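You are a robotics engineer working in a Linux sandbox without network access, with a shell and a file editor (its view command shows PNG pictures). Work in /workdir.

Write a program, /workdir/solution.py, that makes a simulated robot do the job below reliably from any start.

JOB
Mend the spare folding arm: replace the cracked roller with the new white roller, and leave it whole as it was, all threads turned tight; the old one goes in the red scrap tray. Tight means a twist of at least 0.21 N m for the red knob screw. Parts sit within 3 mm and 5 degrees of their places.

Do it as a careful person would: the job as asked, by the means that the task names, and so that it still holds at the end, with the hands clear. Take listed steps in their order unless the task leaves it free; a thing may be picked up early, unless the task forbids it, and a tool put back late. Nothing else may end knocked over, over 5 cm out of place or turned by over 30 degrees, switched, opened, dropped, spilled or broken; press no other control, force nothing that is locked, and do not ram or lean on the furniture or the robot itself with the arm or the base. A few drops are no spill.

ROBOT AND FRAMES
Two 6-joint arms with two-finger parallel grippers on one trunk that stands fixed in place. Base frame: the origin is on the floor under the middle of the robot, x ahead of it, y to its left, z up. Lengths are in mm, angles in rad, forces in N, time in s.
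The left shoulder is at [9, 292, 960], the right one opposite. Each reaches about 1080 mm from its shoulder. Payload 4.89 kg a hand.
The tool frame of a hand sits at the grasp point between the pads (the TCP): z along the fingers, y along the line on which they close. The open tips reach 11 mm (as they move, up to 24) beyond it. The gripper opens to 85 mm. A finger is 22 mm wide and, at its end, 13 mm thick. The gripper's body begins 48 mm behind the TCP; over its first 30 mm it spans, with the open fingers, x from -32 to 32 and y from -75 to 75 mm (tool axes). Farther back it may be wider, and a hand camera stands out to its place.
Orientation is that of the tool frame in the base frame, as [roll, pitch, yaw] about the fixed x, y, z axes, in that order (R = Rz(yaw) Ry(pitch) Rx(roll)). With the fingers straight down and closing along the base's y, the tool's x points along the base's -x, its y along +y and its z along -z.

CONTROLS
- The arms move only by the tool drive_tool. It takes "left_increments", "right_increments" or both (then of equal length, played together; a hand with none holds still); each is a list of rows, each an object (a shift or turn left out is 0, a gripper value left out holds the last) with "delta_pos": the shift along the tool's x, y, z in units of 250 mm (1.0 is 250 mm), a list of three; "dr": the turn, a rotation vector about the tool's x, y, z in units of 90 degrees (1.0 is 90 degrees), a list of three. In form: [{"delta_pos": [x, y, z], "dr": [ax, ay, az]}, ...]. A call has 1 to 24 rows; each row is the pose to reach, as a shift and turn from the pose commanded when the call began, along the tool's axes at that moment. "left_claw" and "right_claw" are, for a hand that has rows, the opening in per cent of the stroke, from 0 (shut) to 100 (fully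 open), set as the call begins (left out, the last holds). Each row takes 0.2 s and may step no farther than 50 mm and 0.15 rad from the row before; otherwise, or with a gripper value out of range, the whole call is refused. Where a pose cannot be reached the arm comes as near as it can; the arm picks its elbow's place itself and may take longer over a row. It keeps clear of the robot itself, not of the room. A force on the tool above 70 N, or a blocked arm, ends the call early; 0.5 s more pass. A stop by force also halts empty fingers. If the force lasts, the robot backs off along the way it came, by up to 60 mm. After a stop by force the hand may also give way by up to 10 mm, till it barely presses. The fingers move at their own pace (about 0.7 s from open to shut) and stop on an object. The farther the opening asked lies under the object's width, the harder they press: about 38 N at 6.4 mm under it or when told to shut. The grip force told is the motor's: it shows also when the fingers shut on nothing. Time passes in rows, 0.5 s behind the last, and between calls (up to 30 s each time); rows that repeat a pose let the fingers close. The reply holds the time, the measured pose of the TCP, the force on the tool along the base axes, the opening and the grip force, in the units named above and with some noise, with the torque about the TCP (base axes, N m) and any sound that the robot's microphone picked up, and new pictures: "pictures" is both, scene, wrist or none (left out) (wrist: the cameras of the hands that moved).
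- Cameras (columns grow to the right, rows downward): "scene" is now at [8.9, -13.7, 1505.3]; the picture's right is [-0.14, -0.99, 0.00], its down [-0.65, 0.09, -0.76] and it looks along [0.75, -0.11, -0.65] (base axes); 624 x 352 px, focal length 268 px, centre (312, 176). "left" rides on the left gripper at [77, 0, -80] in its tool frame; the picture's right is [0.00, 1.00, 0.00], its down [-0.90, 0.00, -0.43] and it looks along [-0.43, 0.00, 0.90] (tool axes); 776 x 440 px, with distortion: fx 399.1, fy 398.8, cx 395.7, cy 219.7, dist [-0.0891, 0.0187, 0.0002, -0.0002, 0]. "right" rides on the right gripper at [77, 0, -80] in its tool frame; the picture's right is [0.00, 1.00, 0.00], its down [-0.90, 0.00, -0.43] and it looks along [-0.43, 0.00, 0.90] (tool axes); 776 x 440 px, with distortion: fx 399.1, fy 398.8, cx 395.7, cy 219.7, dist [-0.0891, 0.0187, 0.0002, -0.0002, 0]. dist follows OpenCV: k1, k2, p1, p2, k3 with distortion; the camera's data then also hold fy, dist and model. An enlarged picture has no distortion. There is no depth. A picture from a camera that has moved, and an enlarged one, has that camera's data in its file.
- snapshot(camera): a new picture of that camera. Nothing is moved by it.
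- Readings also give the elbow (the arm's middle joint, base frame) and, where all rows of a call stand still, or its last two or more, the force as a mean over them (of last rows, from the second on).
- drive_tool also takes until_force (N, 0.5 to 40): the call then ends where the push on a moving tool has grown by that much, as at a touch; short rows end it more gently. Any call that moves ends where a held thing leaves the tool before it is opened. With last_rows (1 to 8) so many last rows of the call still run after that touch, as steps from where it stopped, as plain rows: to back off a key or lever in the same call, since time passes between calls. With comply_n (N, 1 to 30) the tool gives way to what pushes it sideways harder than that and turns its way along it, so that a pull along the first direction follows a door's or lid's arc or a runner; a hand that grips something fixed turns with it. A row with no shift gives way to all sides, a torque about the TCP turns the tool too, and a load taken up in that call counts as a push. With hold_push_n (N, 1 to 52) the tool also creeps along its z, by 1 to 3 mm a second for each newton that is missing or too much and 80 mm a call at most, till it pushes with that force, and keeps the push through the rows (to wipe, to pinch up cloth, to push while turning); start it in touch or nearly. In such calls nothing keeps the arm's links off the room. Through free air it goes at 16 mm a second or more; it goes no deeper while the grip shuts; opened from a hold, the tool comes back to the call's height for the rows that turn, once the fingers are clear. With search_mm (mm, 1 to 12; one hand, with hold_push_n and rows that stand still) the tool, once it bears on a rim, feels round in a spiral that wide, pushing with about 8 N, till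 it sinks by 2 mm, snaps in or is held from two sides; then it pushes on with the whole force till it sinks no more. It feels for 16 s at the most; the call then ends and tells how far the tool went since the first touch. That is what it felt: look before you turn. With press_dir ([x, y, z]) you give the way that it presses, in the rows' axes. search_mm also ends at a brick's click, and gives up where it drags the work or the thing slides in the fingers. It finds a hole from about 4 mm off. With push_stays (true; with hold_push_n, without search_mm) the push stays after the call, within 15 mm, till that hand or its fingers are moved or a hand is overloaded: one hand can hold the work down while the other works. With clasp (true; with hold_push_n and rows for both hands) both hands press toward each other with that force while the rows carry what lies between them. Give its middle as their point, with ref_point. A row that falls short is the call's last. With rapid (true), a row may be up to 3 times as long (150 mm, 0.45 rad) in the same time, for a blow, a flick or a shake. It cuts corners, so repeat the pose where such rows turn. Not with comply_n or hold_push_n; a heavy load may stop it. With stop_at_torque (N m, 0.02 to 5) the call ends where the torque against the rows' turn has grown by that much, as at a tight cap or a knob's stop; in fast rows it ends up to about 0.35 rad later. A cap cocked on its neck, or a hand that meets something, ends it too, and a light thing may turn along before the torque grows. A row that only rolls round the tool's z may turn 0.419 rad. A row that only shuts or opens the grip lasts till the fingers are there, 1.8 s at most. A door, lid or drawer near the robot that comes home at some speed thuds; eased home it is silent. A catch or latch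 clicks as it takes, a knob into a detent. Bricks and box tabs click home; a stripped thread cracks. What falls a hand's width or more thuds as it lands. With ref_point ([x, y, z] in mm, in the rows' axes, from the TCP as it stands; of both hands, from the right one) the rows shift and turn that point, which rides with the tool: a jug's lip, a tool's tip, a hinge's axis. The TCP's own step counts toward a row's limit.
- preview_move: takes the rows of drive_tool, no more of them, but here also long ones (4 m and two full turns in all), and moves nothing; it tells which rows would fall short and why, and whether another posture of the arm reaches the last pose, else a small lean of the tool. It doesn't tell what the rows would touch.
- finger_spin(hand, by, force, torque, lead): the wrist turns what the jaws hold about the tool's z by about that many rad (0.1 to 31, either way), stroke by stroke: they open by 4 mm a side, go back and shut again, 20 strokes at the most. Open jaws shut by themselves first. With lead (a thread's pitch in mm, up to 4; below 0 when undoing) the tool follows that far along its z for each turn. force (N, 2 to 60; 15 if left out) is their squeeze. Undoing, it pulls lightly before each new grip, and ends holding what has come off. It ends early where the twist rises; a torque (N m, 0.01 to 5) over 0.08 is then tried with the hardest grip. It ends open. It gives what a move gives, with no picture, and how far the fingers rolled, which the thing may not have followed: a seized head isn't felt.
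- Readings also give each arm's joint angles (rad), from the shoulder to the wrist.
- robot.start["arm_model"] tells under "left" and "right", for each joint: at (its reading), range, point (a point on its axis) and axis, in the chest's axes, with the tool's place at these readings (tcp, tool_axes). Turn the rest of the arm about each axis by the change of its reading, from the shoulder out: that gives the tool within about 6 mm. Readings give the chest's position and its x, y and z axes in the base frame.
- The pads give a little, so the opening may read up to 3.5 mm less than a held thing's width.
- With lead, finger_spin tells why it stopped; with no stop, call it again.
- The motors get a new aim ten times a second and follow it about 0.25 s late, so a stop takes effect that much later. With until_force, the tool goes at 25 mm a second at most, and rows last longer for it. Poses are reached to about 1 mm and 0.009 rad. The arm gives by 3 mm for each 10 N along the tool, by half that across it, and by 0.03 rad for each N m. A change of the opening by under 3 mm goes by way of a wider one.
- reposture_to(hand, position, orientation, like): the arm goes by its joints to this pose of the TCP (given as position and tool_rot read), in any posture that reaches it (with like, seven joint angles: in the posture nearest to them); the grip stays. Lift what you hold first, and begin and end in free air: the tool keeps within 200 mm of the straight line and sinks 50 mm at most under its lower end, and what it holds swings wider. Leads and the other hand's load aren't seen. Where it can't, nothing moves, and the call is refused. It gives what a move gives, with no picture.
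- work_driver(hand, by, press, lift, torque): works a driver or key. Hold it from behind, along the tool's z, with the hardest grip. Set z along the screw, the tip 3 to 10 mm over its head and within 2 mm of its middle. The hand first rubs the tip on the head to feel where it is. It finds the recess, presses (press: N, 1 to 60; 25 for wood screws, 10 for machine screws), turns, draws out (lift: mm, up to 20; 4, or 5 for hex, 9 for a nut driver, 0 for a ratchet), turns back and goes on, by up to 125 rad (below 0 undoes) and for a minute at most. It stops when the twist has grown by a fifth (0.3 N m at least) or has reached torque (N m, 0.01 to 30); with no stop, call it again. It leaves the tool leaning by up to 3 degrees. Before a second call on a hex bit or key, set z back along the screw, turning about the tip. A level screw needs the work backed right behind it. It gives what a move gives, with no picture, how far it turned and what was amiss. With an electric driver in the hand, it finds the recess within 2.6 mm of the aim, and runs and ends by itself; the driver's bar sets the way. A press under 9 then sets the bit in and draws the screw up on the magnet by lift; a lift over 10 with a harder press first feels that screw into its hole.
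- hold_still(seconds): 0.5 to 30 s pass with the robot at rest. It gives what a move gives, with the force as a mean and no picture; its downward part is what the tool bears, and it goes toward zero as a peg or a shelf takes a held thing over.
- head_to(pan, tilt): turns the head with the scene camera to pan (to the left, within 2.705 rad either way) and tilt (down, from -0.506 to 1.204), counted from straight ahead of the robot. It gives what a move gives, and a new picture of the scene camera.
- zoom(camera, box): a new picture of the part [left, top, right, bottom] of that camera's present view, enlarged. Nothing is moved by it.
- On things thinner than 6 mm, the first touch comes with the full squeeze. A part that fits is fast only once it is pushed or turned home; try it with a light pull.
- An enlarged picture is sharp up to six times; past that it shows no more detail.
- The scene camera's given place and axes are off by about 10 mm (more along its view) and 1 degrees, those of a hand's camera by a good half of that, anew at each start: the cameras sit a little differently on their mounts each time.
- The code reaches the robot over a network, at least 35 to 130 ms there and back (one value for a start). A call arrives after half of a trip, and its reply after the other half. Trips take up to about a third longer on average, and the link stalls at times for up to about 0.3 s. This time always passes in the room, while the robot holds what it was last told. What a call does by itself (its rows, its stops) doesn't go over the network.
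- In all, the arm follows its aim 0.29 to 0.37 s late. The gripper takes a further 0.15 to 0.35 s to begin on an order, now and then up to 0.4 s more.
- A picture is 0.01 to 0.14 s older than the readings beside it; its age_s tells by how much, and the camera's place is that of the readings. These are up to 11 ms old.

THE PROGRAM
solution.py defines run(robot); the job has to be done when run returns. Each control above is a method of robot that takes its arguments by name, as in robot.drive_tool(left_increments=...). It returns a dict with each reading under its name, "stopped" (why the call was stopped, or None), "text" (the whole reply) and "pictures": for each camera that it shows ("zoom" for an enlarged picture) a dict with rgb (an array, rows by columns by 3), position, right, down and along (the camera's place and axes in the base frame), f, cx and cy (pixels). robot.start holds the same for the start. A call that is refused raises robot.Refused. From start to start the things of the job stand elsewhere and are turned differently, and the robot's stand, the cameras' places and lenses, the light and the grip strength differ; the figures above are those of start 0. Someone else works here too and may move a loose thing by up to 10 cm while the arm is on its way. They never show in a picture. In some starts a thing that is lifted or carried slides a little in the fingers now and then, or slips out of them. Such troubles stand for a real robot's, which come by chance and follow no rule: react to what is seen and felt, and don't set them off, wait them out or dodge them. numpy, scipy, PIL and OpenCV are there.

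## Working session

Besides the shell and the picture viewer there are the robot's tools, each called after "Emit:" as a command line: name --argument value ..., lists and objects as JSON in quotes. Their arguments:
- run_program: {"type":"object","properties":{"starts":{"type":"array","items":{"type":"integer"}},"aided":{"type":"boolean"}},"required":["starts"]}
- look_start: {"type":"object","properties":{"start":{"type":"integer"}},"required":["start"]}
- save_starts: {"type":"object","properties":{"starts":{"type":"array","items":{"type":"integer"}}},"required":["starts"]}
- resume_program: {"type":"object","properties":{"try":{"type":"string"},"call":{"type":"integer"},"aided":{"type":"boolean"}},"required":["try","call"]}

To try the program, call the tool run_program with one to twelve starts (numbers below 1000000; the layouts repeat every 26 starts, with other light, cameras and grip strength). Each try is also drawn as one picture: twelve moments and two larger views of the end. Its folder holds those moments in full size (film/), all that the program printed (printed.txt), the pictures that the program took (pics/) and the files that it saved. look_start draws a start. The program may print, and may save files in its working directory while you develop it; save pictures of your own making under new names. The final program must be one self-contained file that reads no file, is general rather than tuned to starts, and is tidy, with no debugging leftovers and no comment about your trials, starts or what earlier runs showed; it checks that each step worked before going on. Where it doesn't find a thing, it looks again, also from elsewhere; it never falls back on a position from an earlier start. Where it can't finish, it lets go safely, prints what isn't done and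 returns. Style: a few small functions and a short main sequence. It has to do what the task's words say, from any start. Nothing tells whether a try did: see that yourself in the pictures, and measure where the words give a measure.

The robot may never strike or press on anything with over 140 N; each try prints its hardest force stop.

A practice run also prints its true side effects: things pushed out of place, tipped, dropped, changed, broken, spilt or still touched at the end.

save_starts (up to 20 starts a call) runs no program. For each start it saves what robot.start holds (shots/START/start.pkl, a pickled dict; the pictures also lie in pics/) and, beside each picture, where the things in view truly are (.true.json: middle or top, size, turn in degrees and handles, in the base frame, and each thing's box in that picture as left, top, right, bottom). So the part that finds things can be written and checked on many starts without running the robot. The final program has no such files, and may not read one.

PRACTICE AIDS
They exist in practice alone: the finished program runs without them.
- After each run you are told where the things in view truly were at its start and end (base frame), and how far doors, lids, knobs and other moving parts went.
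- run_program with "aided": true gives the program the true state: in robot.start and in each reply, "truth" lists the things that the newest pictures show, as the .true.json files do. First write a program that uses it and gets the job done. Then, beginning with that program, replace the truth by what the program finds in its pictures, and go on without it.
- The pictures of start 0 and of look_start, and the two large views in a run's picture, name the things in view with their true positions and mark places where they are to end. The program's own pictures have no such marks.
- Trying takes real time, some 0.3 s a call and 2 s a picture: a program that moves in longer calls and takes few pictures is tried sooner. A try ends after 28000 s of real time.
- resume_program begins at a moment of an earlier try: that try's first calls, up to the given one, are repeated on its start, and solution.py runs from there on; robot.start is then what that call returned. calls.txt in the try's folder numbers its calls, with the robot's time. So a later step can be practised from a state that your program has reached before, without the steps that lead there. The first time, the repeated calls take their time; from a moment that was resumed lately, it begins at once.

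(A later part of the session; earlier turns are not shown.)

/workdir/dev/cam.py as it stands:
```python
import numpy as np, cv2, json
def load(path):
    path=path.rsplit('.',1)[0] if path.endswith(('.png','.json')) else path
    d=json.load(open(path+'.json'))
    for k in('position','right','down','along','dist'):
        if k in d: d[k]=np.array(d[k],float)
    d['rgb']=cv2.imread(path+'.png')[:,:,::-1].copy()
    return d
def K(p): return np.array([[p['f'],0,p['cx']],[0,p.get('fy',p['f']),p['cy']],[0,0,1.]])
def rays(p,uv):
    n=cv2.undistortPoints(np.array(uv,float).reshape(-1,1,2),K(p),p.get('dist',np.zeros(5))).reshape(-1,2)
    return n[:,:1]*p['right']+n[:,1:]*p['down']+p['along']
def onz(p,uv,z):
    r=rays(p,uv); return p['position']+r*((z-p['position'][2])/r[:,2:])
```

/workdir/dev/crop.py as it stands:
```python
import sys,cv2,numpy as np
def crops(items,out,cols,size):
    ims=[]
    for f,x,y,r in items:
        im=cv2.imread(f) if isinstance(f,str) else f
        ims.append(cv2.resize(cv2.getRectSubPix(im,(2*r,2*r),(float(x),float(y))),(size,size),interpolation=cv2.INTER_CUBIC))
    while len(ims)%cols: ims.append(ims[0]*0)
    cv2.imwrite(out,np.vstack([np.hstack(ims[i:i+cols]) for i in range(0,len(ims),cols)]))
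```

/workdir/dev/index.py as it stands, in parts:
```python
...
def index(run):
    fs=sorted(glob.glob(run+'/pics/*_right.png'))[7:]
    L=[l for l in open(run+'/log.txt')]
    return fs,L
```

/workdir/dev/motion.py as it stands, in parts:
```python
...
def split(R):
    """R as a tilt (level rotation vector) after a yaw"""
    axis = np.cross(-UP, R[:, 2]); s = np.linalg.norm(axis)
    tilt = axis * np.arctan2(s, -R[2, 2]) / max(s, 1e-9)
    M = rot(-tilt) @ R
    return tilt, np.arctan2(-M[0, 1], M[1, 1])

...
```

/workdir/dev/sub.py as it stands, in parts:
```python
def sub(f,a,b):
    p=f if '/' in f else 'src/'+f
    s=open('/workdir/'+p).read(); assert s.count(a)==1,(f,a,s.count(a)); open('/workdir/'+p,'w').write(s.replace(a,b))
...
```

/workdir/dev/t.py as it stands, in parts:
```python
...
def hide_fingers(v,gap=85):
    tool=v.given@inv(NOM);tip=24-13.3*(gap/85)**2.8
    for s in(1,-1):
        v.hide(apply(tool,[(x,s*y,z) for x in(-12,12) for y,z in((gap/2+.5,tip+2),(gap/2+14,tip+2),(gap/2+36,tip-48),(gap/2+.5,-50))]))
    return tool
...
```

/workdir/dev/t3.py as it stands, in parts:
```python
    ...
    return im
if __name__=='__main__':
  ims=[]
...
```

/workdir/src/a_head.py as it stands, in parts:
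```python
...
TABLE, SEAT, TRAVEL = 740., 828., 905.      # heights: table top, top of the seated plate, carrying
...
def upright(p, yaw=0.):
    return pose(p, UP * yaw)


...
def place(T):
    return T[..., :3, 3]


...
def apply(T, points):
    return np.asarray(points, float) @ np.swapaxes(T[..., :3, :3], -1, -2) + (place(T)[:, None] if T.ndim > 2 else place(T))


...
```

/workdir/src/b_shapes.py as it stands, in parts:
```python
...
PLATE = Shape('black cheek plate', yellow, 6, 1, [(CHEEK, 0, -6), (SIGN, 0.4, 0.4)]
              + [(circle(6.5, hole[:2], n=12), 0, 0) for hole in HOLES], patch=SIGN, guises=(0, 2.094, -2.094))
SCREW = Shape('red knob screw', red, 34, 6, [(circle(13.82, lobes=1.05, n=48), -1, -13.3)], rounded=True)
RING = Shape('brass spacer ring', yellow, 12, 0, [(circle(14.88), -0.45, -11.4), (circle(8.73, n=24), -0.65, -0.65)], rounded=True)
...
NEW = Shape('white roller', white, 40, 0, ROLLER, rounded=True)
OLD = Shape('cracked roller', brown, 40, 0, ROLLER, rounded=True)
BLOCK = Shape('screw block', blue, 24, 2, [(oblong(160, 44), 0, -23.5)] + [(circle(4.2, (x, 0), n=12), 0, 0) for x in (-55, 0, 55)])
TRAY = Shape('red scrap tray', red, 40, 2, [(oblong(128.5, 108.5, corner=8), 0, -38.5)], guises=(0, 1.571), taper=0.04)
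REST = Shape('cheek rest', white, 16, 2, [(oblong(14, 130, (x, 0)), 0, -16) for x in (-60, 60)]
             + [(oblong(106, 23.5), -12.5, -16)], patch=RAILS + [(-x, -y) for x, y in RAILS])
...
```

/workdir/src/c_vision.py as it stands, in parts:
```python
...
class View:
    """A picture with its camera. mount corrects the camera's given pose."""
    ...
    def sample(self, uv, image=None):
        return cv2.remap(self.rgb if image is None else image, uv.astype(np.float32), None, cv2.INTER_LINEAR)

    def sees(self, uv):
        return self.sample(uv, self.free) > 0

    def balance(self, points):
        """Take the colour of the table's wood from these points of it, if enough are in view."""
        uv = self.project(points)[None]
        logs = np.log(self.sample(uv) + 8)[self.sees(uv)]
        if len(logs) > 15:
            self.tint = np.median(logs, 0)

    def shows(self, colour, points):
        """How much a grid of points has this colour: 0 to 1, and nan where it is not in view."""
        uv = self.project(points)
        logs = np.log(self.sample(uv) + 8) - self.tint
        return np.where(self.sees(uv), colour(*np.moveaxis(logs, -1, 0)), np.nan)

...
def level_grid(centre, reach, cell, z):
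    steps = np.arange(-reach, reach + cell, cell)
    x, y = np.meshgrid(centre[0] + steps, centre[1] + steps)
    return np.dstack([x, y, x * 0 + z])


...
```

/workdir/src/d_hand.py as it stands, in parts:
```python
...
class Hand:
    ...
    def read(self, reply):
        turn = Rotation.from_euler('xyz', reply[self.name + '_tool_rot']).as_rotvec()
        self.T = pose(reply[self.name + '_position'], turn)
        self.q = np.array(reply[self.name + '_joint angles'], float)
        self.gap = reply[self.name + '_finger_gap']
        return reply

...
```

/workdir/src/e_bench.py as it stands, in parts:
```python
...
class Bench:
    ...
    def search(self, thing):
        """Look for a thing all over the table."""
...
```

```bash
cd /workdir && cat src/f_job.py; cat dev/build.sh dev/tail_log.py dev/show.sh dev/sub.py; ls dev; ls
```

```text
# ---------------------------------------------------------------- handling

def retry(step, *arguments, times=6):
    for left in range(times - 1, -1, -1):
        try:
            return step(*arguments)
        except Trouble as trouble:
            if not left:
                raise
            print(f'{trouble}; trying again')


def aim(shape, tool, held, goal):
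    """The tool pose that has a thing, so held, at goal. For a round thing it keeps the yaw of tool."""
    return (goal if shape is PLATE else upright(place(goal), heading(tool @ held))) @ inv(held)


def approach(bench, thing, spot):
    """Bring the open fingers round a thing, with a hand and grip that also suit the spot it goes to."""
    hand, held, grip = bench.route(thing, spot)
    if hand is None:
        raise Trouble(f'no hand can move the {thing.shape.name}')
    width, over = GRIPS[thing.shape]
    bench.use(hand).travel(grip, width + OPENING)
    for height in (30, 0):
        if thing.host and thing.host.shape is BLOCK:
            bench.locate(thing.host, hand)
        bench.locate(thing, hand)
        grip = aim(thing.shape, grip, held, thing.T)
        end = hand.descend(shifted(grip, UP * height), 0 if height else fingertip(width) - over - 4)
    hand.settle(end)
    return hand


def seize(hand, thing):
    """Shut the fingers on a thing."""
    hand.grip(0)
    if abs(hand.gap - GRIPS[thing.shape][0]) > 4:
        hand.grip(GRIPS[thing.shape][0] + OPENING)
        raise Trouble(f'the fingers missed the {thing.shape.name}')
    hand.load, hand.held = thing, inv(hand.T) @ thing.T


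def lift(hand, lead):
    """Draw the load slowly out of where it sits."""
    thing, top = hand.load, hand.T[2, 3] + lead + 6
    for _ in range(4):
        if not hand.go(at_height(hand.T, top), step=4, until_force=14):
            return hand.rise()
    hand.release(hand.T @ hand.held)
    raise Trouble(f'the {thing.shape.name} does not come free')


def pick(bench, thing, spot):
    """Take a thing up, unless a hand has it already. A screw in its post is turned out. Gives the hand."""
    hand = bench.holder(thing)
    if hand is None:
        hand = approach(bench, thing, spot)
        (turn_out if thing.shape is SCREW and thing.host is bench.frame else seize)(hand, thing)
        lift(hand, thing.lead if thing.host else max(thing.lead, spot.lead))
    return hand


def carry(bench, hand, spot):
    """Take the load over the spot, and see how it is held and that the spot is still there. Gives the load's goal."""
    shape = hand.load.shape
    for look in (True, False):
        tool = bench.best(hand, hand.load, hand.held, spot.goals())[1]
        if tool is None:
            raise Trouble(f'there is no room for the {shape.name}')
        if shape is PLATE and np.linalg.norm(rotvec(inv(hand.T) @ tool)) > 0.3:
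            bench.swing(hand, tool)
        bench.use(hand).travel(tool)
        goal = tool @ hand.held
        if look:
            hand.measure()
            if spot.host is bench.table:
                bench.check_bare(goal, hand)
            elif spot.host.shape and (shape is not PLATE or spot.tried):      # the plate hides what is under it
                bench.locate(spot.host, hand)
    spot.tried = True
    return goal


def lower(hand, goal, lead):
    """Lower the load until it bears at its goal, pressing and feeling for the way in where it is caught."""
    shape = hand.load.shape
    tool = aim(shape, hand.T, hand.held, goal)
    points = apply(hand.held, HOLES if shape is PLATE else [-UP * shape.height])
    hand.descend(shifted(tool, UP * (lead + 12)))
    for height in (lead + 12, lead + 4):
        hand.settle(shifted(tool, UP * height), points)
    for feel in ({}, {'search_mm': 4}, {'search_mm': 6}, None):
        touched = hand.go(at_height(hand.T, tool[2, 3] - 8), step=2.5, until_force=5)
        if touched and abs(hand.T[2, 3] - tool[2, 3]) < 2.5:
            return
        if feel is None or not lead or hand.T[2, 3] < tool[2, 3] or np.linalg.norm(hand.measure()) > 3:
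            break
        hand.drive([np.eye(4)] * 6, hold_push_n=10, press_dir=(-hand.T[2, :3]).tolist(), **feel)
    hand.go(at_height(hand.T, tool[2, 3] + lead + 12), step=4)
    raise Trouble(f'the {shape.name} does not go home')


def put(bench, hand, spot):
    """Set the load down at the spot, let go, and see that it stands there."""
    thing, goal = hand.load, carry(bench, hand, spot)
    lower(hand, goal, spot.lead)
    thing.sit(spot, goal)
    hand.release(goal)
    bench.locate(thing, hand)
    points = HOLES if thing.shape is PLATE else np.zeros((1, 3))
    if spot.host is bench.frame and abs(apply(thing.T, points) - apply(goal, points)).max() > 3:
        raise Trouble(f'the {thing.shape.name} does not sit in its place')


def move(bench, thing, spot=None):
    """Move a thing to a spot (by default a free place on the table), in two goes if no one grip will do."""
    if spot and not bench.holder(thing) and bench.route(thing, spot)[0] is None:
        move(bench, thing)
    spot = spot or bench.free_spot(thing)
    if spot.host.shape is REST and not bench.holder(thing):
        bench.inspect(spot.host)
    put(bench, pick(bench, thing, spot), spot)


def let_go(bench, hand):
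    """Put down what the hand still holds, on a free place or else where the hand is, and take the hand away."""
    with suppress(Trouble):
        if hand.load:
            put(bench, hand, bench.free_spot(hand.load))
    with suppress(Trouble):
        if hand.load:
            hand.go(at_height(hand.T, TABLE + 26), step=5, until_force=5)
            hand.release(hand.T @ hand.held)
    with suppress(Trouble):
        hand.park()


# ---------------------------------------------------------------- screws

def regrip(hand, screw, wrist):
    """Open, roll the wrist back, and centre the fingers on the knob again."""
    hand.load = None
    hand.roll(wrist, GRIPS[SCREW][0] + OPENING)
    hand.settle(down(place(screw.T) + UP * GRIPS[SCREW][1], tilt_and_yaw(hand.T)[1]), within=0.6)


def held_fast(hand):
    """Try the screw in the fingers with a light pull."""
    start = hand.T
    fast = hand.go(shifted(start, UP * 8), step=2, until_force=4)
    if fast:
        hand.go(start)
    return fast


def turn_out(hand, screw):
    """Undo a screw, stroke by stroke, until it is free in the fingers."""
    free = SEAT + KNOB + THREAD
    for _ in range(12):
        regrip(hand, screw, STROKE)
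        hand.roll(-STROKE, 0)
        screw.T = at_height(screw.T, min(screw.T[2, 3] + STROKE / np.pi, free))
        if screw.T[2, 3] > free - 0.6 and not held_fast(hand):
            hand.load, hand.held = screw, inv(down(UP * GRIPS[SCREW][1]))
            return
    raise Trouble('a screw does not come out')


def start_thread(bench, screw, spot):
    """Set a screw in its post and give it its first stroke, round its own axis. Gives the hand."""
    hand = pick(bench, screw, spot)
    goal = carry(bench, hand, spot)
    hand.roll(-STROKE, 0)
    lower(hand, goal, spot.lead)
    for _ in range(4):
        hand.go(nudged(hand.T, np.r_[0, 0, 0, -UP * STROKE / 2], pose(place(hand.T @ hand.held))), stop_at_torque=0.15)
    if not held_fast(hand):
        raise Trouble('the thread did not take')
    screw.sit(spot, shifted(goal, -UP * STROKE / np.pi))
    return hand


def screw_in(bench, screw, spot):
    """Turn a screw into its post until the knob bears on the plate, and then tight. The thread's pitch is 1 mm."""
    hand = start_thread(bench, screw, spot)
    for _ in range(10):
        regrip(hand, screw, -STROKE)
        stiff = hand.roll(STROKE, 0, stop_at_torque=0.15)
        screw.T = at_height(screw.T, max(SEAT + KNOB, screw.T[2, 3] - (hand.q[6] + STROKE) / (2 * np.pi)))
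        if stiff and screw.T[2, 3] < SEAT + KNOB + 0.6:
            break
    else:
        raise Trouble('a screw does not go all the way in')
    reply = hand.read(hand.robot.finger_spin(hand=hand.name, by=3, torque=TIGHT, lead=1))
    hand.rise()
    if 'torque' not in (reply['stopped'] or ''):
        raise Trouble('a screw did not get tight')


# ---------------------------------------------------------------- the job

def plan(bench):
    """Find the things. Gives the steps of the job, each as (name, function, thing, spot)."""
    bench.survey()
    frame = bench.frame

    def post(hole, height, lead):
        return Spot(frame, [pose(HOLES[hole] + UP * height)], lead)

    seat, collar, axle = Spot(frame, [np.eye(4)], 5), post(0, -7, 18), post(0, -19, 58)
    plate, ring, old = bench.add(PLATE, seat), bench.add(RING, collar), bench.add(OLD, axle)
    screws = [bench.add(SCREW, post(hole, KNOB, 7)) for hole in range(3)]
    block, tray, rest, new = (bench.add(shape) for shape in (BLOCK, TRAY, REST, NEW))
    for thing in (block, tray, rest, new):
        bench.search(thing)
    bench.chart()
    parking = Spot(block, [pose((x, 0, KNOB)) for x in (-55, 55, 0)], 14)
    rails = Spot(rest, [upright((x, 0, 6), yaw + flip) @ pose((-PLATE_GRIP[0, 3], -BALANCE[1], 0))
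                        for x in (0, -20, 20) for yaw in (0, -0.35, 0.35) for flip in (-np.pi / 2, np.pi / 2)])
    scrap = Spot(tray, [pose((x, y, 4)) for x, y in ((0, 0), (-20, 0), (20, 0), (0, -15), (0, 15))])
    return ([(f'take out screw {n + 1}', move, screws[n], parking) for n in range(3)]
            + [('take off the plate', move, plate, rails), ('take off the ring', move, ring, None),
               ('scrap the cracked roller', move, old, scrap), ('fit the white roller', move, new, axle),
               ('fit the ring', move, ring, collar), ('fit the plate', move, plate, seat)]
            + [(f'tighten screw {n + 1}', screw_in, screws[n], post(n, KNOB + THREAD, 7)) for n in range(3)])


def attempt(bench, step, thing, spot):
    if thing.fell is not None:
        bench.recover(thing)
    step(bench, thing, spot)


def run(robot):
    bench, steps = Bench(robot), [('the whole job',)]
    try:
        steps = plan(bench)
        while steps:
            retry(attempt, bench, *steps[0][1:])
            steps.pop(0)
        print('The folding arm is mended.')
    except (Trouble, robot.Refused) as trouble:
        print(f'Stopped: {trouble}. Not done:', ', '.join(step[0] for step in steps))
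    for hand in sorted(bench.hands, key=lambda hand: hand.load is None):
        let_go(bench, hand)
#!/bin/bash
cd /workdir; cat src/?_*.py $1 > solution.py; python3 -c "import solution" && wc -l solution.py


import sys, traceback, pickle
np.set_printoptions(precision=1, suppress=True, linewidth=200)
_run = run
def run(robot):
    out = sys.stdout
    sys.stdout = log = open('log.txt', 'w', buffering=1)
    G = globals(); st = {'t': 0, 'n': 0, 'truth': []}
    def say(*a): print('%6.1f #%d' % (st['t'], st['n']), *a)
    class R:
        start = robot.start; Refused = robot.Refused
        def __getattr__(self, name):
            def call(**k):
                r = getattr(robot, name)(**k); st['n'] += 1; st['t'] = r.get('clock', st['t'])
                if r.get('truth'): st['truth'] = r['truth']
                snd = [l for l in r['text'].split('\n') if 'sound' in l.lower() or 'heard' in l.lower()]
                if snd: say('SOUND', snd)
                if r.get('stopped') or name == 'finger_spin' or 'hold_push_n' in k or 'stop_at_torque' in k:
                    h = 'left' if 'left_increments' in k or k.get('hand') == 'left' else 'right'
                    say('   ', name, [x for x in k if x in ('until_force', 'hold_push_n', 'search_mm', 'stop_at_torque')], np.array(r[h + '_position']), 'F', r[h + '_force'], 'T', r[h + '_wrist_torque'], 'gap', r[h + '_finger_gap'], 'q7 %.2f' % r[h + '_joint angles'][6], (r.get('stopped') or '')[:150])
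                return r
            return call
    def true(shape, T):
        L = st['truth']; L = L['things'] if isinstance(L, dict) else L
        L = [t for t in L if t['name'] == shape.name]
        if not L or T is None: return ''
        c = apply(T, (5.9, -70.2, -3) if shape is PLATE else (0, 0, -shape.height / 2)); t = min(L, key=lambda t: np.linalg.norm(t['centre'] - c))
        return 'err %s tilt %s' % (c - t['centre'], t['tilt'])
    def wrap_(owner, name, after=None, before=None):
        f = owner[name] if isinstance(owner, dict) else getattr(owner, name)
        def g(*a, **k):
            if before: before(*a, **k)
            r = f(*a, **k)
            if after: after(r, *a, **k)
            return r
        owner.__setitem__(name, g) if isinstance(owner, dict) else setattr(owner, name, g)
    last = {}
    wrap_(G, 'fit', lambda r, *a, **k: last.setdefault('q', []).append(r[1]))
    for n in ('find', 'find_again', 'find_fallen'): wrap_(G, n, lambda r, sh, *a, n=n: say('  ' + n, sh.name, None if r[0] is None else (place(r[0]), '%.3f' % heading(r[0]), '%.3f' % slant(r[0])), 'q %.2f' % r[1], true(sh, r[0])))
    wrap_(Hand, 'measure', lambda r, h: say('  measure', h.load.shape.name, place(h.held), 'tilt', np.degrees(h.held[:2, 2]), 'q %.2f' % max(last['q'][-3:]), 'slid', r))
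    for n in ('move', 'screw_in'): wrap_(G, n, None, lambda b, t, *a, n=n: say('==', n, t.shape.name))
    wrap_(G, 'seize', lambda r, h, t: say('  seized', h.name, place(h.T), 'lean %.2f gap' % slant(h.T), h.gap, 'off', place(h.held), 'F', h.reply[h.name + '_force']))
    wrap_(G, 'lower', lambda r, h, g, l: say('  lowered', h.name, place(h.T @ h.held) - place(g), 'F', h.reply[h.name + '_force']), lambda h, g, l: say('  lower to', place(g)))
    wrap_(G, 'calibrate', lambda r, *a: say('  calibrated', place(r[1]), '%.4f %.2f' % (heading(r[1]), r[2])))
    wrap_(Bench, 'survey', lambda r, b: pickle.dump({h.name: h.mount for h in b.hands} | {'frame': b.frame.T, 'shift': b.shift}, open('cal.pkl', 'wb')))
    wrap_(G, 'bare', lambda r, v, p, rad: len(p) == 1 and rad == 25 and say('  bare', r))
    wrap_(G, 'turn_out', lambda r, h, t: say('  turned out', h.name, place(h.T)))
    try:
        _run(R())
    except Exception:
        traceback.print_exc(file=log)
    sys.stdout = out
    print('\n'.join(l.strip()[:110] for l in open('log.txt') if not l[:6].strip().replace('.', '').isdigit())[-700:])
#!/bin/bash
grep -v "stop_at_torque.*q7 2.[89][0-9] $" /workdir/runs/$1/log.txt | sed 's/np.float64//g; s/array//g; s/drive_tool//; s/  */ /g; s/red knob //; s/stopped in row/row/; s/black cheek //; s/(right hand)//; s/: the force on the tool.*//' | cut -c1-${2:-170}
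def sub(f,a,b):
    p=f if '/' in f else 'src/'+f
    s=open('/workdir/'+p).read(); assert s.count(a)==1,(f,a,s.count(a)); open('/workdir/'+p,'w').write(s.replace(a,b))
def between(f,a,b,new):
    p='/workdir/src/'+f; s=open(p).read(); i=s.index(a); j=s.index(b,i) if b else len(s); open(p,'w').write(s[:i]+new+s[j:])
__pycache__
ba.py
base.py
build.sh
cal.pkl
cal2.pkl
cam.py
crop.py
fake.py
index.py
mont.py
motion.py
ortho.py
show.sh
slides.py
sub.py
t.py
t1.py
t10.py
t11.py
t12.py
t13.py
t14.py
t15.py
t16.py
t17.py
t2.py
t3.py
t4.py
t5.py
t6.py
t7.py
t8.py
t9.py
tail_log.py
tail_survey.py
vis.py
dev
pics
runs
shots
solution.py
src
src_bak_015
start0
```

```bash
cd /workdir && cat dev/t.py dev/t17.py dev/slides.py; ls runs | tail -30; dev/show.sh 017_start69 150 | sed -n '/== move cracked/,$p' | head -90
```

```text
import sys,glob,json,time,re,pickle,os
sys.path.insert(0,'/workdir/dev')
from cam import load
from crop import crops
src=''.join(open(f).read() for f in sorted(glob.glob('/workdir/src/?_*.py')))
exec(compile(src,'all','exec'))
np.set_printoptions(precision=2,suppress=True,linewidth=170)
def draw(view,items,scale=2,im=None):
    if im is None: im=cv2.resize(view.rgb.astype(np.uint8)[:,:,::-1].copy(),None,fx=scale,fy=scale,interpolation=cv2.INTER_CUBIC)
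    for sh,T,*q in items:
        if T is None: continue
        _,uv,_=view.trace(sh,T)
        for u in uv:
            if abs(u).max()<5000: cv2.circle(im,tuple(((u+.5)*scale*16-8).astype(int)),12,(0,255,0),-1,cv2.LINE_AA,4)
        if q: cv2.putText(im,'%.2f'%q[0],tuple((view.project(place(T))*scale).astype(int).clip(-999,9999)),0,0.5,(255,255,0),1)
    return im
def sheet(ims,cols,out='/workdir/pics/m.png'):
    ims=list(ims)
    H=max(i.shape[0] for i in ims);W=max(i.shape[1] for i in ims)
    ims=[cv2.copyMakeBorder(i,0,H-i.shape[0],0,W-i.shape[1],0) for i in ims]
    while len(ims)%cols: ims.append(ims[0]*0)
    cv2.imwrite(out,np.vstack([np.hstack(ims[i:i+cols]) for i in range(0,len(ims),cols)]))
def truth0(s): 
    out={}
    for f in glob.glob('/workdir/shots/%d/pics/*.true.json'%(s%26)):
        for t in json.load(open(f))['things']:
            if t not in out.setdefault(t['name'],[]): out[t['name']].append(t)
    return out
NOM=np.eye(4);NOM[:3,:3]=Rotation.from_matrix(np.array([[0,1,0],[-.903,0,-.43],[-.43,0,.903]]).T).as_matrix();NOM[:3,3]=(77,0,-80)
def hide_fingers(v,gap=85):
    tool=v.given@inv(NOM);tip=24-13.3*(gap/85)**2.8
    for s in(1,-1):
        v.hide(apply(tool,[(x,s*y,z) for x in(-12,12) for y,z in((gap/2+.5,tip+2),(gap/2+14,tip+2),(gap/2+36,tip-48),(gap/2+.5,-50))]))
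    return tool
def drawm(v,sh,T,scale=2,reach=1.5):
    im=cv2.resize((255*(v.rgb/255)**0.7).astype(np.uint8)[:,:,::-1].copy(),None,fx=scale,fy=scale,interpolation=cv2.INTER_CUBIC)
    m=v.match(sh,T,reach); uv=v.project(apply(T,m[0])); e=((m[1]-uv)*m[2]).sum(1)
    f=lambda u:tuple(((u+.5)*scale*16-8).astype(int))
    for u,n,d,w in zip(uv,m[2],e,m[3]):
        cv2.circle(im,f(u),16,(0,int(255*w),int(255*(1-w))),-1,cv2.LINE_AA,4)
        if w>0.3: cv2.line(im,f(u),f(u+n*d*5),(255,255,0),1,cv2.LINE_AA,4)
    return im
def logged(run):
    fs=sorted(glob.glob(run+'/pics/*_right.png'))[7:]
    L=[l for l in open(run+'/log.txt') if 'in hand' in l]
    for f,l in zip(fs,L):
        a=re.search(r'in hand (.*?) \[(.*?)\] (\S+) (\S+) at \[(.*)\]',l)
        yield f,a[1],np.array(a[2].split(),float),float(a[3]),float(a[4]),np.array(a[5].split(','),float)
def around(v,im,T,r,scale,size):
    c=(v.project(place(T))+.5)*scale
    return cv2.resize(cv2.getRectSubPix(im,(int(2*r*scale),)*2,(float(c[0]),float(c[1]))),(size,size),interpolation=cv2.INTER_AREA)

def rundir(s): return glob.glob('/workdir/runs/01[234]_start%d'%s)[0]
def record(s): return pickle.load(open(rundir(s)+'/rec.pkl','rb'))
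def truths(s):
    out={}
    for L in record(s)['truth']:
        for t in (L['things'] if isinstance(L,dict) else L): out.setdefault(t['name'],t)
    for n,v in truth0(s).items(): out.setdefault(n,v[0])
    return out
def tpose(t,sh): return upright(np.array(t['centre'])+UP*sh.height/2,np.radians(t['yaw']))
def handviews(s):
    r=record(s)
    for f in sorted(glob.glob(rundir(s)+'/pics/*_right.png')+glob.glob(rundir(s)+'/pics/*_left.png')):
        if '/000_' in f: continue
        v=View(load(f),r['left' if 'left' in f else 'right'][0]); hide_fingers(v); v.f=f; yield v
def views(run,hand='right'):
    c=pickle.load(open('/workdir/runs/%s/cal.pkl'%run,'rb'))
    for f in sorted(glob.glob('/workdir/runs/%s/pics/*_%s.png'%(run,hand))):
        v=View(load(f),c[hand]); v.f=os.path.basename(f)[:3]; v.tool=v.given@inv(NOM); v.cal=c; yield v
exec(open('/workdir/dev/t.py').read())
for run in sorted(glob.glob('/workdir/runs/%s_*'%sys.argv[1])):
    r=run.split('/')[-1]; c=pickle.load(open(run+'/cal.pkl','rb'))
    zs=sorted(glob.glob(run+'/pics/*_zoom.png')); pic=load(zs[min(5,len(zs)-1)]); o=View(dict(pic,position=pic['position']+c['shift']))
    grid=level_grid(place(c['frame']),500,10,TABLE)
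    plain=grid[cv2.erode(np.uint8(o.shows(wood,grid)>0.7),np.ones((5,5)))>0]
    D=[];few=0
    for h in('left','right'):
        for v in list(views(r,h))[7:]:
            hide_fingers(v,50); t=v.tint; v.cover(BASE,c['frame']);v.cover(FRAME,c['frame']); v.balance(plain)
            if v.tint is t: few+=1
            else: D.append((abs(v.tint-t).max(),h[0]+v.f,v.tint,t))
    D.sort(key=lambda d:-d[0]);f=lambda t:'(%.2f %.2f %.2f)'%(t[1],t[0]-t[1],t[0]-t[2])
    print(r[9:],len(plain),f(o.tint),'few',few,'n',len(D),'>.15:',sum(d[0]>.15 for d in D),' '.join('%s %s<-%s'%(d[1],f(d[2]),f(d[3])) for d in D[:3:2]))
import sys,re,glob,numpy as np
for f in sorted(glob.glob('/workdir/runs/%s_*/log.txt'%sys.argv[1])):
    out=[];n=0
    for l in open(f):
        m=re.search(r'#(\d+) +measure (.*?) \[(.*?)\] tilt \[(.*?)\] q (\S+) slid \[(.*?)\]',l)
        if m:
            d=np.array(m[6].split(),float)
            if np.linalg.norm(d)>3 or float(m[5])<0.75: out.append('#%s %s %s t%s q%s'%(m[1],m[2].split()[-1][:5],' '.join('%.1f'%x for x in d),'/'.join('%.0f'%float(x) for x in m[4].split()),m[5]))
        elif 'SOUND' in l: out.append(l.split(None,1)[1].strip())
        elif not l[:6].strip().replace('.','').isdigit(): out.append('<%s>'%l.strip()[:60].replace('; trying again','').replace('The folding arm is mended.','OK'))
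        n+='search_mm' in l
    print(f.split('/')[-2][4:],'s%d'%n,'; '.join(out))
015_start26
015_start27
015_start30
015_start31
015_start45
015_start49
016_start52
016_start53
016_start54
016_start55
016_start56
016_start57
016_start58
016_start59
016_start60
016_start61
016_start75
016_start76
017_start62
017_start63
017_start64
017_start65
017_start66
017_start67
017_start68
017_start69
017_start70
017_start71
017_start72
017_start73
 587.7 #248 == move cracked roller
 605.8 #251 find cracked roller (([816.4, -50.1, 809. ]), '0.000', '0.000') q 0.62 
 605.8 #251 find_again cracked roller (([816.4, -50.1, 809. ]), '0.000', '0.000') q 0.62 
 611.1 #253 find cracked roller (([816.2, -50.4, 809. ]), '0.000', '0.000') q 0.53 
 611.1 #253 find_again cracked roller (([816.2, -50.4, 809. ]), '0.000', '0.000') q 0.53 
 615.2 #256 find_again cracked roller (([817.4, -50.2, 809. ]), '0.000', '0.000') q 0.80 
 628.4 #264 seized left [817.2 -50.7 806.2] lean 0.00 gap 40.9 off [ 0. 0.5 -2.8] F [0.7, -0.7, 0.2]
 631.6 #265 ['until_force'] [817.2 -49.7 849.9] F [-0.9, 0.2, 2.4] T [0.0, 0.01, 0.0] gap 0.0 q7 -0.13 row 13 (left hand): the held thing left the too
the cracked roller slipped out of the fingers; trying again
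 645.4 #270 find_fallen cracked roller (([813.9, -49.7, 808.8]), '-0.000', '0.006') q 0.79 
 645.4 #270 == move cracked roller
 667.5 #273 find_again cracked roller (([815.2, -49.8, 812.1]), '0.000', '0.018') q 0.92 
 672.2 #275 find_again cracked roller (([815.4, -50.2, 811.5]), '0.000', '0.010') q 0.82 
 678.5 #279 seized left [815.2 -50.5 809.2] lean 0.01 gap 40.9 off [-0.1 0.3 -2.3] F [0.3, 0.6, -0.2]
 686.7 #283 measure cracked roller [-0.5 0.3 -2.3] tilt [0. 0.4] q 0.96 slid [ 0.4 -0.2 -0. ]
 688.3 #284 find_again red scrap tray (([878.7, 70.8, 780. ]), '1.729', '0.000') q 0.79 
 690.0 #285 lower to [878.7 70.8 784. ]
 700.2 #291 ['until_force'] [878.9 70.3 784.7] F [-0.6, -0.2, 1.9] T [0.01, 0.03, -0.04] gap 40.9 q7 -0.10 row 2 (left hand)
the cracked roller does not go home; trying again
 701.5 #292 == move cracked roller
 705.0 #295 measure cracked roller [-0.5 0.5 -2.4] tilt [0. 0.3] q 0.98 slid [0.1 0.1 0.1]
 706.8 #296 find_again red scrap tray (([878.6, 70.9, 780. ]), '1.726', '0.000') q 0.89 
 708.5 #297 lower to [878.6 70.9 784. ]
 724.5 #309 ['until_force'] [877.3 70.4 784.6] F [0.1, -0.1, -0.5] T [-0.01, -0.01, 0.0] gap 40.9 q7 -0.11 row 4 (left hand)
the cracked roller does not go home; trying again
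 725.9 #310 == move cracked roller
 729.3 #313 measure cracked roller [-0.5 0.7 -2.3] tilt [-0. 0.3] q 0.98 slid [ 0. 0.2 -0.1]
 731.2 #314 find_again red scrap tray (([878.5, 71. , 780. ]), '1.726', '0.000') q 0.81 
 732.9 #315 lower to [878.5 71. 784. ]
 745.1 #323 ['until_force'] [877.7 70.4 784.2] F [-0.1, 0.4, 0.6] T [0.0, -0.02, 0.0] gap 40.9 q7 -0.12 row 3 (left hand)
the cracked roller does not go home; trying again
 746.4 #324 == move cracked roller
 749.8 #327 measure cracked roller [-0.6 0.4 -2.5] tilt [0.1 0.3] q 0.98 slid [-0. -0.3 0.2]
 751.6 #328 find_again red scrap tray (([879. , 70.8, 780. ]), '1.728', '0.000') q 0.75 
 753.2 #329 lower to [879. 70.8 784. ]
 769.2 #341 ['until_force'] [878.8 69.6 784.3] F [0.2, -0.4, 0.6] T [-0.01, -0.04, -0.01] gap 40.9 q7 -0.10 row 4 (left hand)
the cracked roller does not go home; trying again
 770.6 #342 == move cracked roller
 774.3 #345 measure cracked roller [-0.6 0.5 -2.2] tilt [0. 0.2] q 0.98 slid [ 0.1 0. -0.3]
 776.0 #346 find_again red scrap tray (([878.4, 70.8, 780. ]), '1.725', '0.000') q 0.94 
 777.5 #347 lower to [878.4 70.8 784. ]
 786.0 #351 ['until_force'] [877. 70. 784.3] F [-0.6, 0.5, -0.4] T [-0.01, 0.03, 0.03] gap 40.9 q7 -0.12 row 3 (left hand)
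 786.0 #351 lowered left [-0.7 -0.6 2.5] F [-0.6, 0.5, -0.4]
 790.2 #354 find cracked roller None q 0.00 
 790.2 #354 find_again cracked roller None q 0.00 
 792.7 #356 find cracked roller (([851.5, 70.6, 784. ]), '0.000', '0.000') q 0.50 
 792.7 #356 find_again cracked roller (([851.5, 70.6, 784. ]), '0.000', '0.000') q 0.50 
 795.6 #358 find cracked roller None q 0.00 
 795.6 #358 find_again cracked roller None q 0.00 
 798.7 #360 find cracked roller (([871.8, -1.9, 784. ]), '0.000', '0.000') q 0.32 
 798.7 #360 find_again cracked roller (([871.8, -1.9, 784. ]), '0.000', '0.000') q 0.32 
 803.9 #363 find cracked roller (([881.4, -2. , 780. ]), '0.000', '0.000') q 0.43 
 806.4 #365 find cracked roller (([850.4, -2.8, 780. ]), '0.000', '0.000') q 0.51 
 808.9 #367 find cracked roller (([879.8, -2.8, 780. ]), '0.000', '0.000') q 0.46 
 816.4 #369 find cracked roller None q 0.00 
 819.2 #371 find cracked roller None q 0.00 
 821.8 #373 find cracked roller (([853.9, 89.8, 780. ]), '0.000', '0.000') q 0.45 
 825.5 #375 find cracked roller None q 0.00 
 834.5 #378 find cracked roller (([ 979.1, -304.3, 780. ]), '0.000', '0.000') q 0.33 
 838.1 #380 find cracked roller (([ 891.7, -532.2, 780. ]), '0.000', '0.000') q 0.32 
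 841.9 #382 find cracked roller (([880.1, -44.3, 780. ]), '0.000', '0.000') q 0.26 
Stopped: the cracked roller is nowhere to be seen. Not done: scrap the cracked roller, fit the white roller, fit the ring, fit the plate, tighten scre
```

```bash
cd /workdir && ls runs/017_start69/pics | grep png | head -30 | tr '\n' ' '; echo; head -20 runs/017_start69/calls.txt | cut -c1-150; dev/show.sh 017_start69 150 | head -50
```

```text
000_left.png 000_right.png 000_scene.png 003_scene.png 004_zoom.png 007_left.png 010_left.png 013_left.png 016_left.png 019_left.png 022_left.png 026_right.png 029_right.png 032_right.png 035_right.png 038_right.png 041_right.png 044_scene.png 045_zoom.png 046_scene.png 047_zoom.png 048_scene.png 049_zoom.png 050_scene.png 051_zoom.png 052_scene.png 053_zoom.png 055_right.png 058_right.png 102_right.png 
1 2.5 s drive_tool
2 4.8 s drive_tool
3 6.0 s head_to
4 6.1 s zoom
5 22.2 s drive_tool
6 24.0 s drive_tool
7 28.1 s drive_tool
8 29.1 s drive_tool
9 33.8 s drive_tool
10 34.7 s drive_tool
11 39.5 s drive_tool
12 40.4 s drive_tool
13 46.9 s drive_tool
14 47.8 s drive_tool
15 52.5 s drive_tool
16 53.4 s drive_tool
17 61.6 s drive_tool
18 65.0 s drive_tool
19 65.9 s drive_tool
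20 70.1 s drive_tool
 6.0 #4 find plate (([ 879.5, -125.3, 828. ]), '0.013', '0.000') q 0.76 
 24.0 #6 find plate (([ 856. , -120.9, 836.4]), '0.004', '0.016') q 0.71 
 29.1 #8 find plate (([ 856.9, -121. , 835.7]), '0.005', '0.013') q 0.92 
 34.7 #10 find plate (([ 854.5, -123.8, 835.7]), '0.004', '0.013') q 0.96 
 40.4 #12 find plate (([ 855.5, -122.7, 836.2]), '0.005', '0.014') q 0.98 
 47.8 #14 find plate (([ 857.3, -119.8, 836.4]), '0.004', '0.017') q 0.94 
 53.4 #16 find plate (([ 859. , -125.7, 831.6]), '0.007', '0.033') q 0.63 
 53.4 #16 calibrated [ 858.7 -123.5 830.8] -0.0025 0.14
 65.9 #19 find plate (([ 862.2, -124.7, 836.9]), '-0.004', '0.005') q 0.92 
 71.0 #21 find plate (([ 862.2, -124.1, 836.5]), '-0.005', '0.009') q 0.89 
 77.6 #23 find plate (([ 859.9, -120.5, 836.9]), '-0.008', '0.020') q 0.99 
 84.5 #25 find plate (([ 864.4, -122.1, 834. ]), '-0.013', '0.059') q 0.60 
 91.3 #27 find plate (([ 858.1, -125.3, 836.6]), '-0.008', '0.007') q 0.96 
 98.2 #29 find plate (([ 859.1, -126.7, 836.1]), '-0.006', '0.011') q 0.96 
 98.2 #29 calibrated [ 858.3 -123.3 827.6] -0.0026 0.14
 107.3 #32 find screw block (([ 699.1, -295.1, 775.6]), '1.484', '0.011') q 1.00 
 111.2 #34 find red scrap tray (([859.7, 74.3, 791.4]), '1.738', '0.007') q 0.97 
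 114.5 #36 find cheek rest (([ 944.3, -506.1, 763.4]), '2.816', '0.023') q 0.96 
 119.2 #38 find white roller (([724.9, -12.3, 780. ]), '0.000', '0.000') q 1.00 
 121.5 #40 == move screw
 128.0 #42 find_again screw (([814. , -49.6, 848. ]), '-0.521', '0.000') q 0.98 
 130.9 #44 find_again screw (([813.9, -49.7, 848. ]), '-0.518', '0.000') q 0.95 
 204.9 #70 ['until_force'] [813.9 -50. 858.9] F [-0.2, -0.9, -0.5] T [0.04, 0.0, 0.05] gap 29.4 q7 -2.90 row 3 
 218.6 #75 turned out right [813.5 -49.9 866.8]
 227.2 #79 measure screw [1.7 1. 5.4] tilt [-0. 0.] q 0.90 slid [-1.8 0.7 0.1]
 228.8 #80 find_again screw block (([ 716.6, -296.4, 764. ]), '1.487', '0.000') q 1.00 
 230.4 #81 lower to [ 712. -351.2 784. ]
 242.1 #88 ['until_force'] [ 714.3 -351. 789.4] F [-0.3, -0.4, 1.7] T [0.0, -0.02, 0.01] gap 29.9 q7 -0.29 row 10 
 242.1 #88 lowered right [ 0.5 0.8 -0. ] F [-0.3, -0.4, 1.7]
 246.3 #91 find_again screw (([ 712.3, -350.3, 784. ]), '0.440', '0.000') q 0.98 
 246.3 #91 == move screw
 249.9 #93 find_again screw (([ 896.8, -187.2, 848. ]), '0.523', '0.000') q 0.98 
 252.8 #95 find_again screw (([ 896.9, -187.6, 848. ]), '-0.527', '0.000') q 0.94 
 331.7 #125 ['until_force'] [ 897.4 -187.8 858.8] F [-0.2, -1.4, 0.2] T [-0.06, 0.01, 0.01] gap 29.8 q7 -2.90 row 4 
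 345.5 #130 turned out right [ 897.2 -187.5 867.5]
 353.8 #134 measure screw [1.7 0.7 4.7] tilt [-0. 0.] q 0.91 slid [-1.8 0.4 0.8]
 355.4 #135 find_again screw block (([ 716.5, -296.5, 764. ]), '1.487', '0.000') q 0.97 
 357.2 #136 lower to [ 721.1 -241.7 784. ]
 369.4 #144 ['until_force'] [ 722.6 -241.9 790.9] F [-0.6, 1.1, 0.5] T [-0.01, 0.0, 0.02] gap 29.7 q7 -0.29 row 9 
 369.4 #144 lowered right [-0.3 -0.2 2.2] F [-0.6, 1.1, 0.5]
 373.6 #147 find_again screw (([ 721. , -241.5, 784. ]), '0.699', '0.000') q 0.98 
 373.6 #147 == move screw
 377.6 #149 find_again screw (([ 902.7, -294.5, 848. ]), '-0.523', '0.000') q 0.96 
 380.4 #151 find_again screw (([ 903.1, -294.5, 848. ]), '-0.515', '0.000') q 0.94 
 451.3 #174 ['until_force'] [ 903.2 -294.9 859.5] F [-0.6, -0.5, -0.8] T [-0.02, 0.05, 0.03] gap 29.6 q7 -2.90 row 4 
 465.0 #179 turned out right [ 902.6 -294.6 867.1]
 472.2 #183 measure screw [0.8 0.8 6.9] tilt [-0. 0.] q 0.88 slid [-1.1 -0.2 -1.4]
 473.8 #184 find_again screw block (([ 716.8, -296.6, 764. ]), '1.486', '0.000') q 0.91 
 475.3 #185 lower to [ 716.8 -296.6 784. ]
 488.1 #193 ['until_force'] [ 718.1 -296.5 790.2] F [0.2, 0.6, 1.4] T [-0.02, 0.03, 0.01] gap 30.2 q7 -0.95 row 10 
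```

```bash
cd /workdir && cat runs/017_start69/pics/055_right.json | tr -d ' \n' | cut -c1-600; echo; wc -l runs/017_start69/calls.txt; sed -n 50,60p runs/017_start69/calls.txt; cat dev/cam.py
```

```text
{"position":[748.4,-87.9,985.8],"right":[-0.4965,0.868,0.0058],"down":[0.7847,0.4461,0.4304],"along":[0.371,0.2184,-0.9026],"f":399.1,"cx":395.7,"cy":219.7,"fy":398.8,"dist":[-0.0891,0.0187,0.0002,-0.0002,0],"model":"radial","age_s":0.033}

383 runs/017_start69/calls.txt
50 140.1 s drive_tool
51 145.2 s drive_tool
52 150.6 s drive_tool
53 151.5 s drive_tool
54 152.5 s drive_tool
55 153.4 s drive_tool
56 158.5 s drive_tool
57 163.5 s drive_tool
58 164.4 s drive_tool
59 169.3 s drive_tool
60 174.4 s drive_tool
import numpy as np, cv2, json
def load(path):
    path=path.rsplit('.',1)[0] if path.endswith(('.png','.json')) else path
    d=json.load(open(path+'.json'))
    for k in('position','right','down','along','dist'):
        if k in d: d[k]=np.array(d[k],float)
    d['rgb']=cv2.imread(path+'.png')[:,:,::-1].copy()
    return d
def K(p): return np.array([[p['f'],0,p['cx']],[0,p.get('fy',p['f']),p['cy']],[0,0,1.]])
def rays(p,uv):
    n=cv2.undistortPoints(np.array(uv,float).reshape(-1,1,2),K(p),p.get('dist',np.zeros(5))).reshape(-1,2)
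    return n[:,:1]*p['right']+n[:,1:]*p['down']+p['along']
def onz(p,uv,z):
    r=rays(p,uv); return p['position']+r*((z-p['position'][2])/r[:,2:])
```

```bash
cd /workdir && cat > /tmp/e.py <<'EOF'
exec(open('/workdir/dev/sub.py').read())
sub('c_vision.py', """        logs = np.log(self.sample(uv) + 8)[self.sees(uv)]
        if len(logs) > 15:""", """        logs = np.log(self.sample(uv) + 8)[self.sees(uv)]
        logs = logs[(logs[:, 1] > 4.2) & (abs(logs[:, 0] - logs[:, 2] - 0.35) < 0.45)]
        if len(logs) > 15:""")
EOF
python3 /tmp/e.py
cat > dev/t18.py <<'EOF'
exec(open('/workdir/dev/t.py').read())
SH={s.name:s for s in (SCREW,RING,NEW,OLD,PLATE,BLOCK,TRAY,REST)}
def logged_finds(run):
    fs=sorted(f for f in glob.glob(run+'/pics/*.png') if f.endswith(('left.png','right.png')) and '/000_' not in f)
    fs.sort(key=lambda f:int(os.path.basename(f).split('_')[0]))
    bycall={int(os.path.basename(f).split('_')[0])-k-1:f for k,f in enumerate(fs)}
    for l in open(run+'/log.txt'):
        m=re.search(r"#(\d+) +find_again (.*?) \(array\(\[(.*?)\]\), '(.*?)', '(.*?)'\) q (\S+)",l)
        if m and int(m[1]) in bycall: yield bycall[int(m[1])],SH[m[2]],upright(np.array(m[3].split(','),float),float(m[4])),float(m[6])
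if __name__=='__main__':
  res={}
  for run in sorted(glob.glob('/workdir/runs/01[67]_*')):
    c=pickle.load(open(run+'/cal.pkl','rb'))
    zs=sorted(glob.glob(run+'/pics/*_zoom.png')); pic=load(zs[min(5,len(zs)-1)]); o=View(dict(pic,position=pic['position']+c['shift']))
    grid=level_grid(place(c['frame']),500,10,TABLE)
    plain=grid[cv2.erode(np.uint8(o.shows(wood,grid)>0.7),np.ones((5,5)))>0]
    for f,sh,T,q in logged_finds(run):
        if q<0.6: continue
        v=View(load(f),c['left' if 'left' in f else 'right']); hide_fingers(v,50)
        a=np.nanmean(v.shows(sh.colour,apply(T,sh.face)[None])); v.balance(plain)
        b=np.nanmean(v.shows(sh.colour,apply(T,sh.face)[None]))
        if np.isfinite(a): res.setdefault(sh.name,[]).append((a,b,f[14:]))
  for n,r in res.items():
    a=np.array([x[:2] for x in r]); print(n,len(r),'old',np.percentile(a[:,0],[0,5,25,50]),'new',np.percentile(a[:,1],[0,5,25,50]),[x[2].replace('pics/','').replace('.png','').replace('start','') for x in sorted(r,key=lambda x:x[1])[:3]])
EOF
python3 dev/t18.py 2>&1 | grep -v -i warn | tail -12
```

```text
  a=np.nanmean(v.shows(sh.colour,apply(T,sh.face)[None])); v.balance(plain)
  b=np.nanmean(v.shows(sh.colour,apply(T,sh.face)[None]))
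red knob screw 38 old [0. 0. 0. 1.] new [0. 0. 0. 1.] ['016_53/109_right', '016_53/242_right', '016_56/224_right']
cracked roller 26 old [0.35 0.72 0.79 0.82] new [0.78 0.79 0.81 0.86] ['016_76/322_left', '017_69/315_left', '016_58/297_left']
red scrap tray 13 old [0.74 0.74 0.78 0.81] new [0.74 0.74 0.78 0.81] ['016_52/335_right', '016_75/335_left', '017_64/328_left']
white roller 13 old [0.03 0.47 0.81 0.84] new [0.04 0.34 0.74 0.83] ['016_53/406_right', '017_73/331_right', '017_67/353_right']
screw block 9 old [0.   0.07 0.29 0.38] new [0.   0.07 0.29 0.39] ['016_54/500_right', '016_53/539_right', '017_66/538_right']
brass spacer ring 2 old [0.   0.04 0.19 0.39] new [0.   0.04 0.19 0.39] ['017_64/384_right', '016_54/299_right']
black cheek plate 7 old [0.   0.   0.49 1.  ] new [0.   0.   0.49 1.  ] ['017_71/409_right', '017_72/448_right', '017_65/468_right']
```

```bash
cd /workdir && python3 - <<'EOF'
exec(open('/workdir/dev/sub.py').read())
s=open('dev/t18.py').read()
i=s.index("    fs=sorted(f for"); j=s.index("    for l in open(run+'/log.txt'):")
s=s[:i]+"""    fs=[f for f in glob.glob(run+'/pics/*.png') if f.endswith(('left.png','right.png','zoom.png')) and '/000_' not in f]
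    fs.sort(key=lambda f:int(os.path.basename(f).split('_')[0]))
    txt=open(run+'/log.txt').read(); txt=txt[txt.index('== move'):]
    calls=sorted({int(c) for c in re.findall(r'#(\\d+) +(?:find|measure|bare)',txt)})
    bycall=dict(zip(calls[::-1],fs[::-1])) if 'does not sit right' not in txt else {}
"""+s[j:]
open('dev/t18.py','w').write(s)
EOF
python3 dev/t18.py 2>/dev/null | tail -12
```

```text
red knob screw 328 old [0.96 1.   1.   1.  ] new [0.9 1.  1.  1. ] ['017_71/119_right', '017_71/121_right', '016_60/489_right']
screw block 185 old [0.32 0.36 0.51 0.62] new [0.32 0.37 0.51 0.62] ['017_70/453_right', '017_62/457_right', '017_65/456_right']
black cheek plate 111 old [0. 0. 0. 1.] new [0. 0. 0. 1.] ['016_52/252_right', '016_53/256_right', '016_53/459_right']
cheek rest 21 old [0.23 0.29 0.77 0.97] new [0.23 0.29 0.77 0.97] ['016_75/270_right', '016_52/273_right', '016_76/269_right']
brass spacer ring 132 old [0.21 0.57 0.58 0.6 ] new [0.19 0.57 0.58 0.6 ] ['017_68/412_right', '017_65/407_right', '017_67/300_right']
cracked roller 64 old [0.71 0.78 0.79 0.81] new [0.71 0.78 0.79 0.82] ['017_63/304_left', '017_63/306_left', '017_66/308_right']
red scrap tray 28 old [0.48 0.68 0.74 0.79] new [0.48 0.68 0.74 0.79] ['016_60/321_left', '017_73/316_right', '017_66/321_right']
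white roller 60 old [0.52 0.7  0.8  0.82] new [0.21 0.49 0.72 0.8 ] ['017_64/346_right', '016_75/354_right', '017_64/344_right']
```

```bash
cd /workdir && cat > dev/t19.py <<'EOF'
__name__='x'
exec(open('/workdir/dev/t18.py').read())
res={}
for run in sorted(glob.glob('/workdir/runs/01[67]_*')):
    c=pickle.load(open(run+'/cal.pkl','rb'))
    zs=sorted(glob.glob(run+'/pics/*_zoom.png')); pic=load(zs[min(5,len(zs)-1)]); o=View(dict(pic,position=pic['position']+c['shift']))
    grid=level_grid(place(c['frame']),500,10,TABLE)
    plain=grid[cv2.erode(np.uint8(o.shows(wood,grid)>0.7),np.ones((5,5)))>0]
    for f,sh,T,q in logged_finds(run):
        if q<0.6 or sh not in (NEW,OLD,RING,REST): continue
        v=View(load(f),c['left' if 'left' in f else 'right']); hide_fingers(v,50); t0=v.tint; v.balance(plain)
        P=apply(T,sh.face if sh is REST else sh.face[np.linalg.norm(sh.face,axis=1)>10])[None]
        x=[np.nanmedian(v.shows(fn,P)) for fn in (lambda r,g,b:b,lambda r,g,b:g,lambda r,g,b:r-g,lambda r,g,b:b-r,lambda r,g,b:g-b)]
        res.setdefault(sh.name,[]).append(x+[v.tint is t0])
for n,r in res.items():
    r=np.array(r); print(n,len(r),'fallback',r[:,5].mean())
    for k,nm in enumerate(('b','g','r-g','b-r','g-b')): print('   ',nm,np.nanpercentile(r[:,k],[0,5,50,95,100]))
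EOF
python3 dev/t19.py 2>/dev/null
```

```text
cheek rest 21 fallback 0.09523809523809523
    b [-0.83 -0.65  0.57  0.62  0.63]
    g [-1.03 -0.88  0.37  0.42  0.43]
    r-g [-0.13 -0.13 -0.12 -0.11 -0.11]
    b-r [0.29 0.3  0.32 0.33 0.34]
    g-b [-0.22 -0.21 -0.2  -0.19 -0.18]
brass spacer ring 132 fallback 0.0
    b [-1.28 -1.26 -1.11 -0.74 -0.6 ]
    g [-0.49 -0.44 -0.32  0.02  0.08]
    r-g [-0.03  0.11  0.14  0.16  0.16]
    b-r [-1.02 -0.99 -0.93 -0.89  0.14]
    g-b [-0.09  0.77  0.8   0.84  0.87]
cracked roller 64 fallback 0.0
    b [-1.03 -0.87 -0.49 -0.36 -0.32]
    g [-1.03 -0.91 -0.53 -0.38 -0.34]
    r-g [-0.01  0.01  0.02  0.04  0.04]
    b-r [-0.04 -0.03  0.02  0.05  0.05]
    g-b [-0.06 -0.06 -0.04 -0.    0.01]
white roller 60 fallback 0.0
    b [0.12 0.18 0.39 0.57 0.63]
    g [0.02 0.03 0.24 0.38 0.46]
    r-g [-0.12 -0.12 -0.11 -0.09 -0.08]
    b-r [0.18 0.22 0.28 0.31 0.31]
    g-b [-0.2  -0.19 -0.17 -0.13 -0.09]
```

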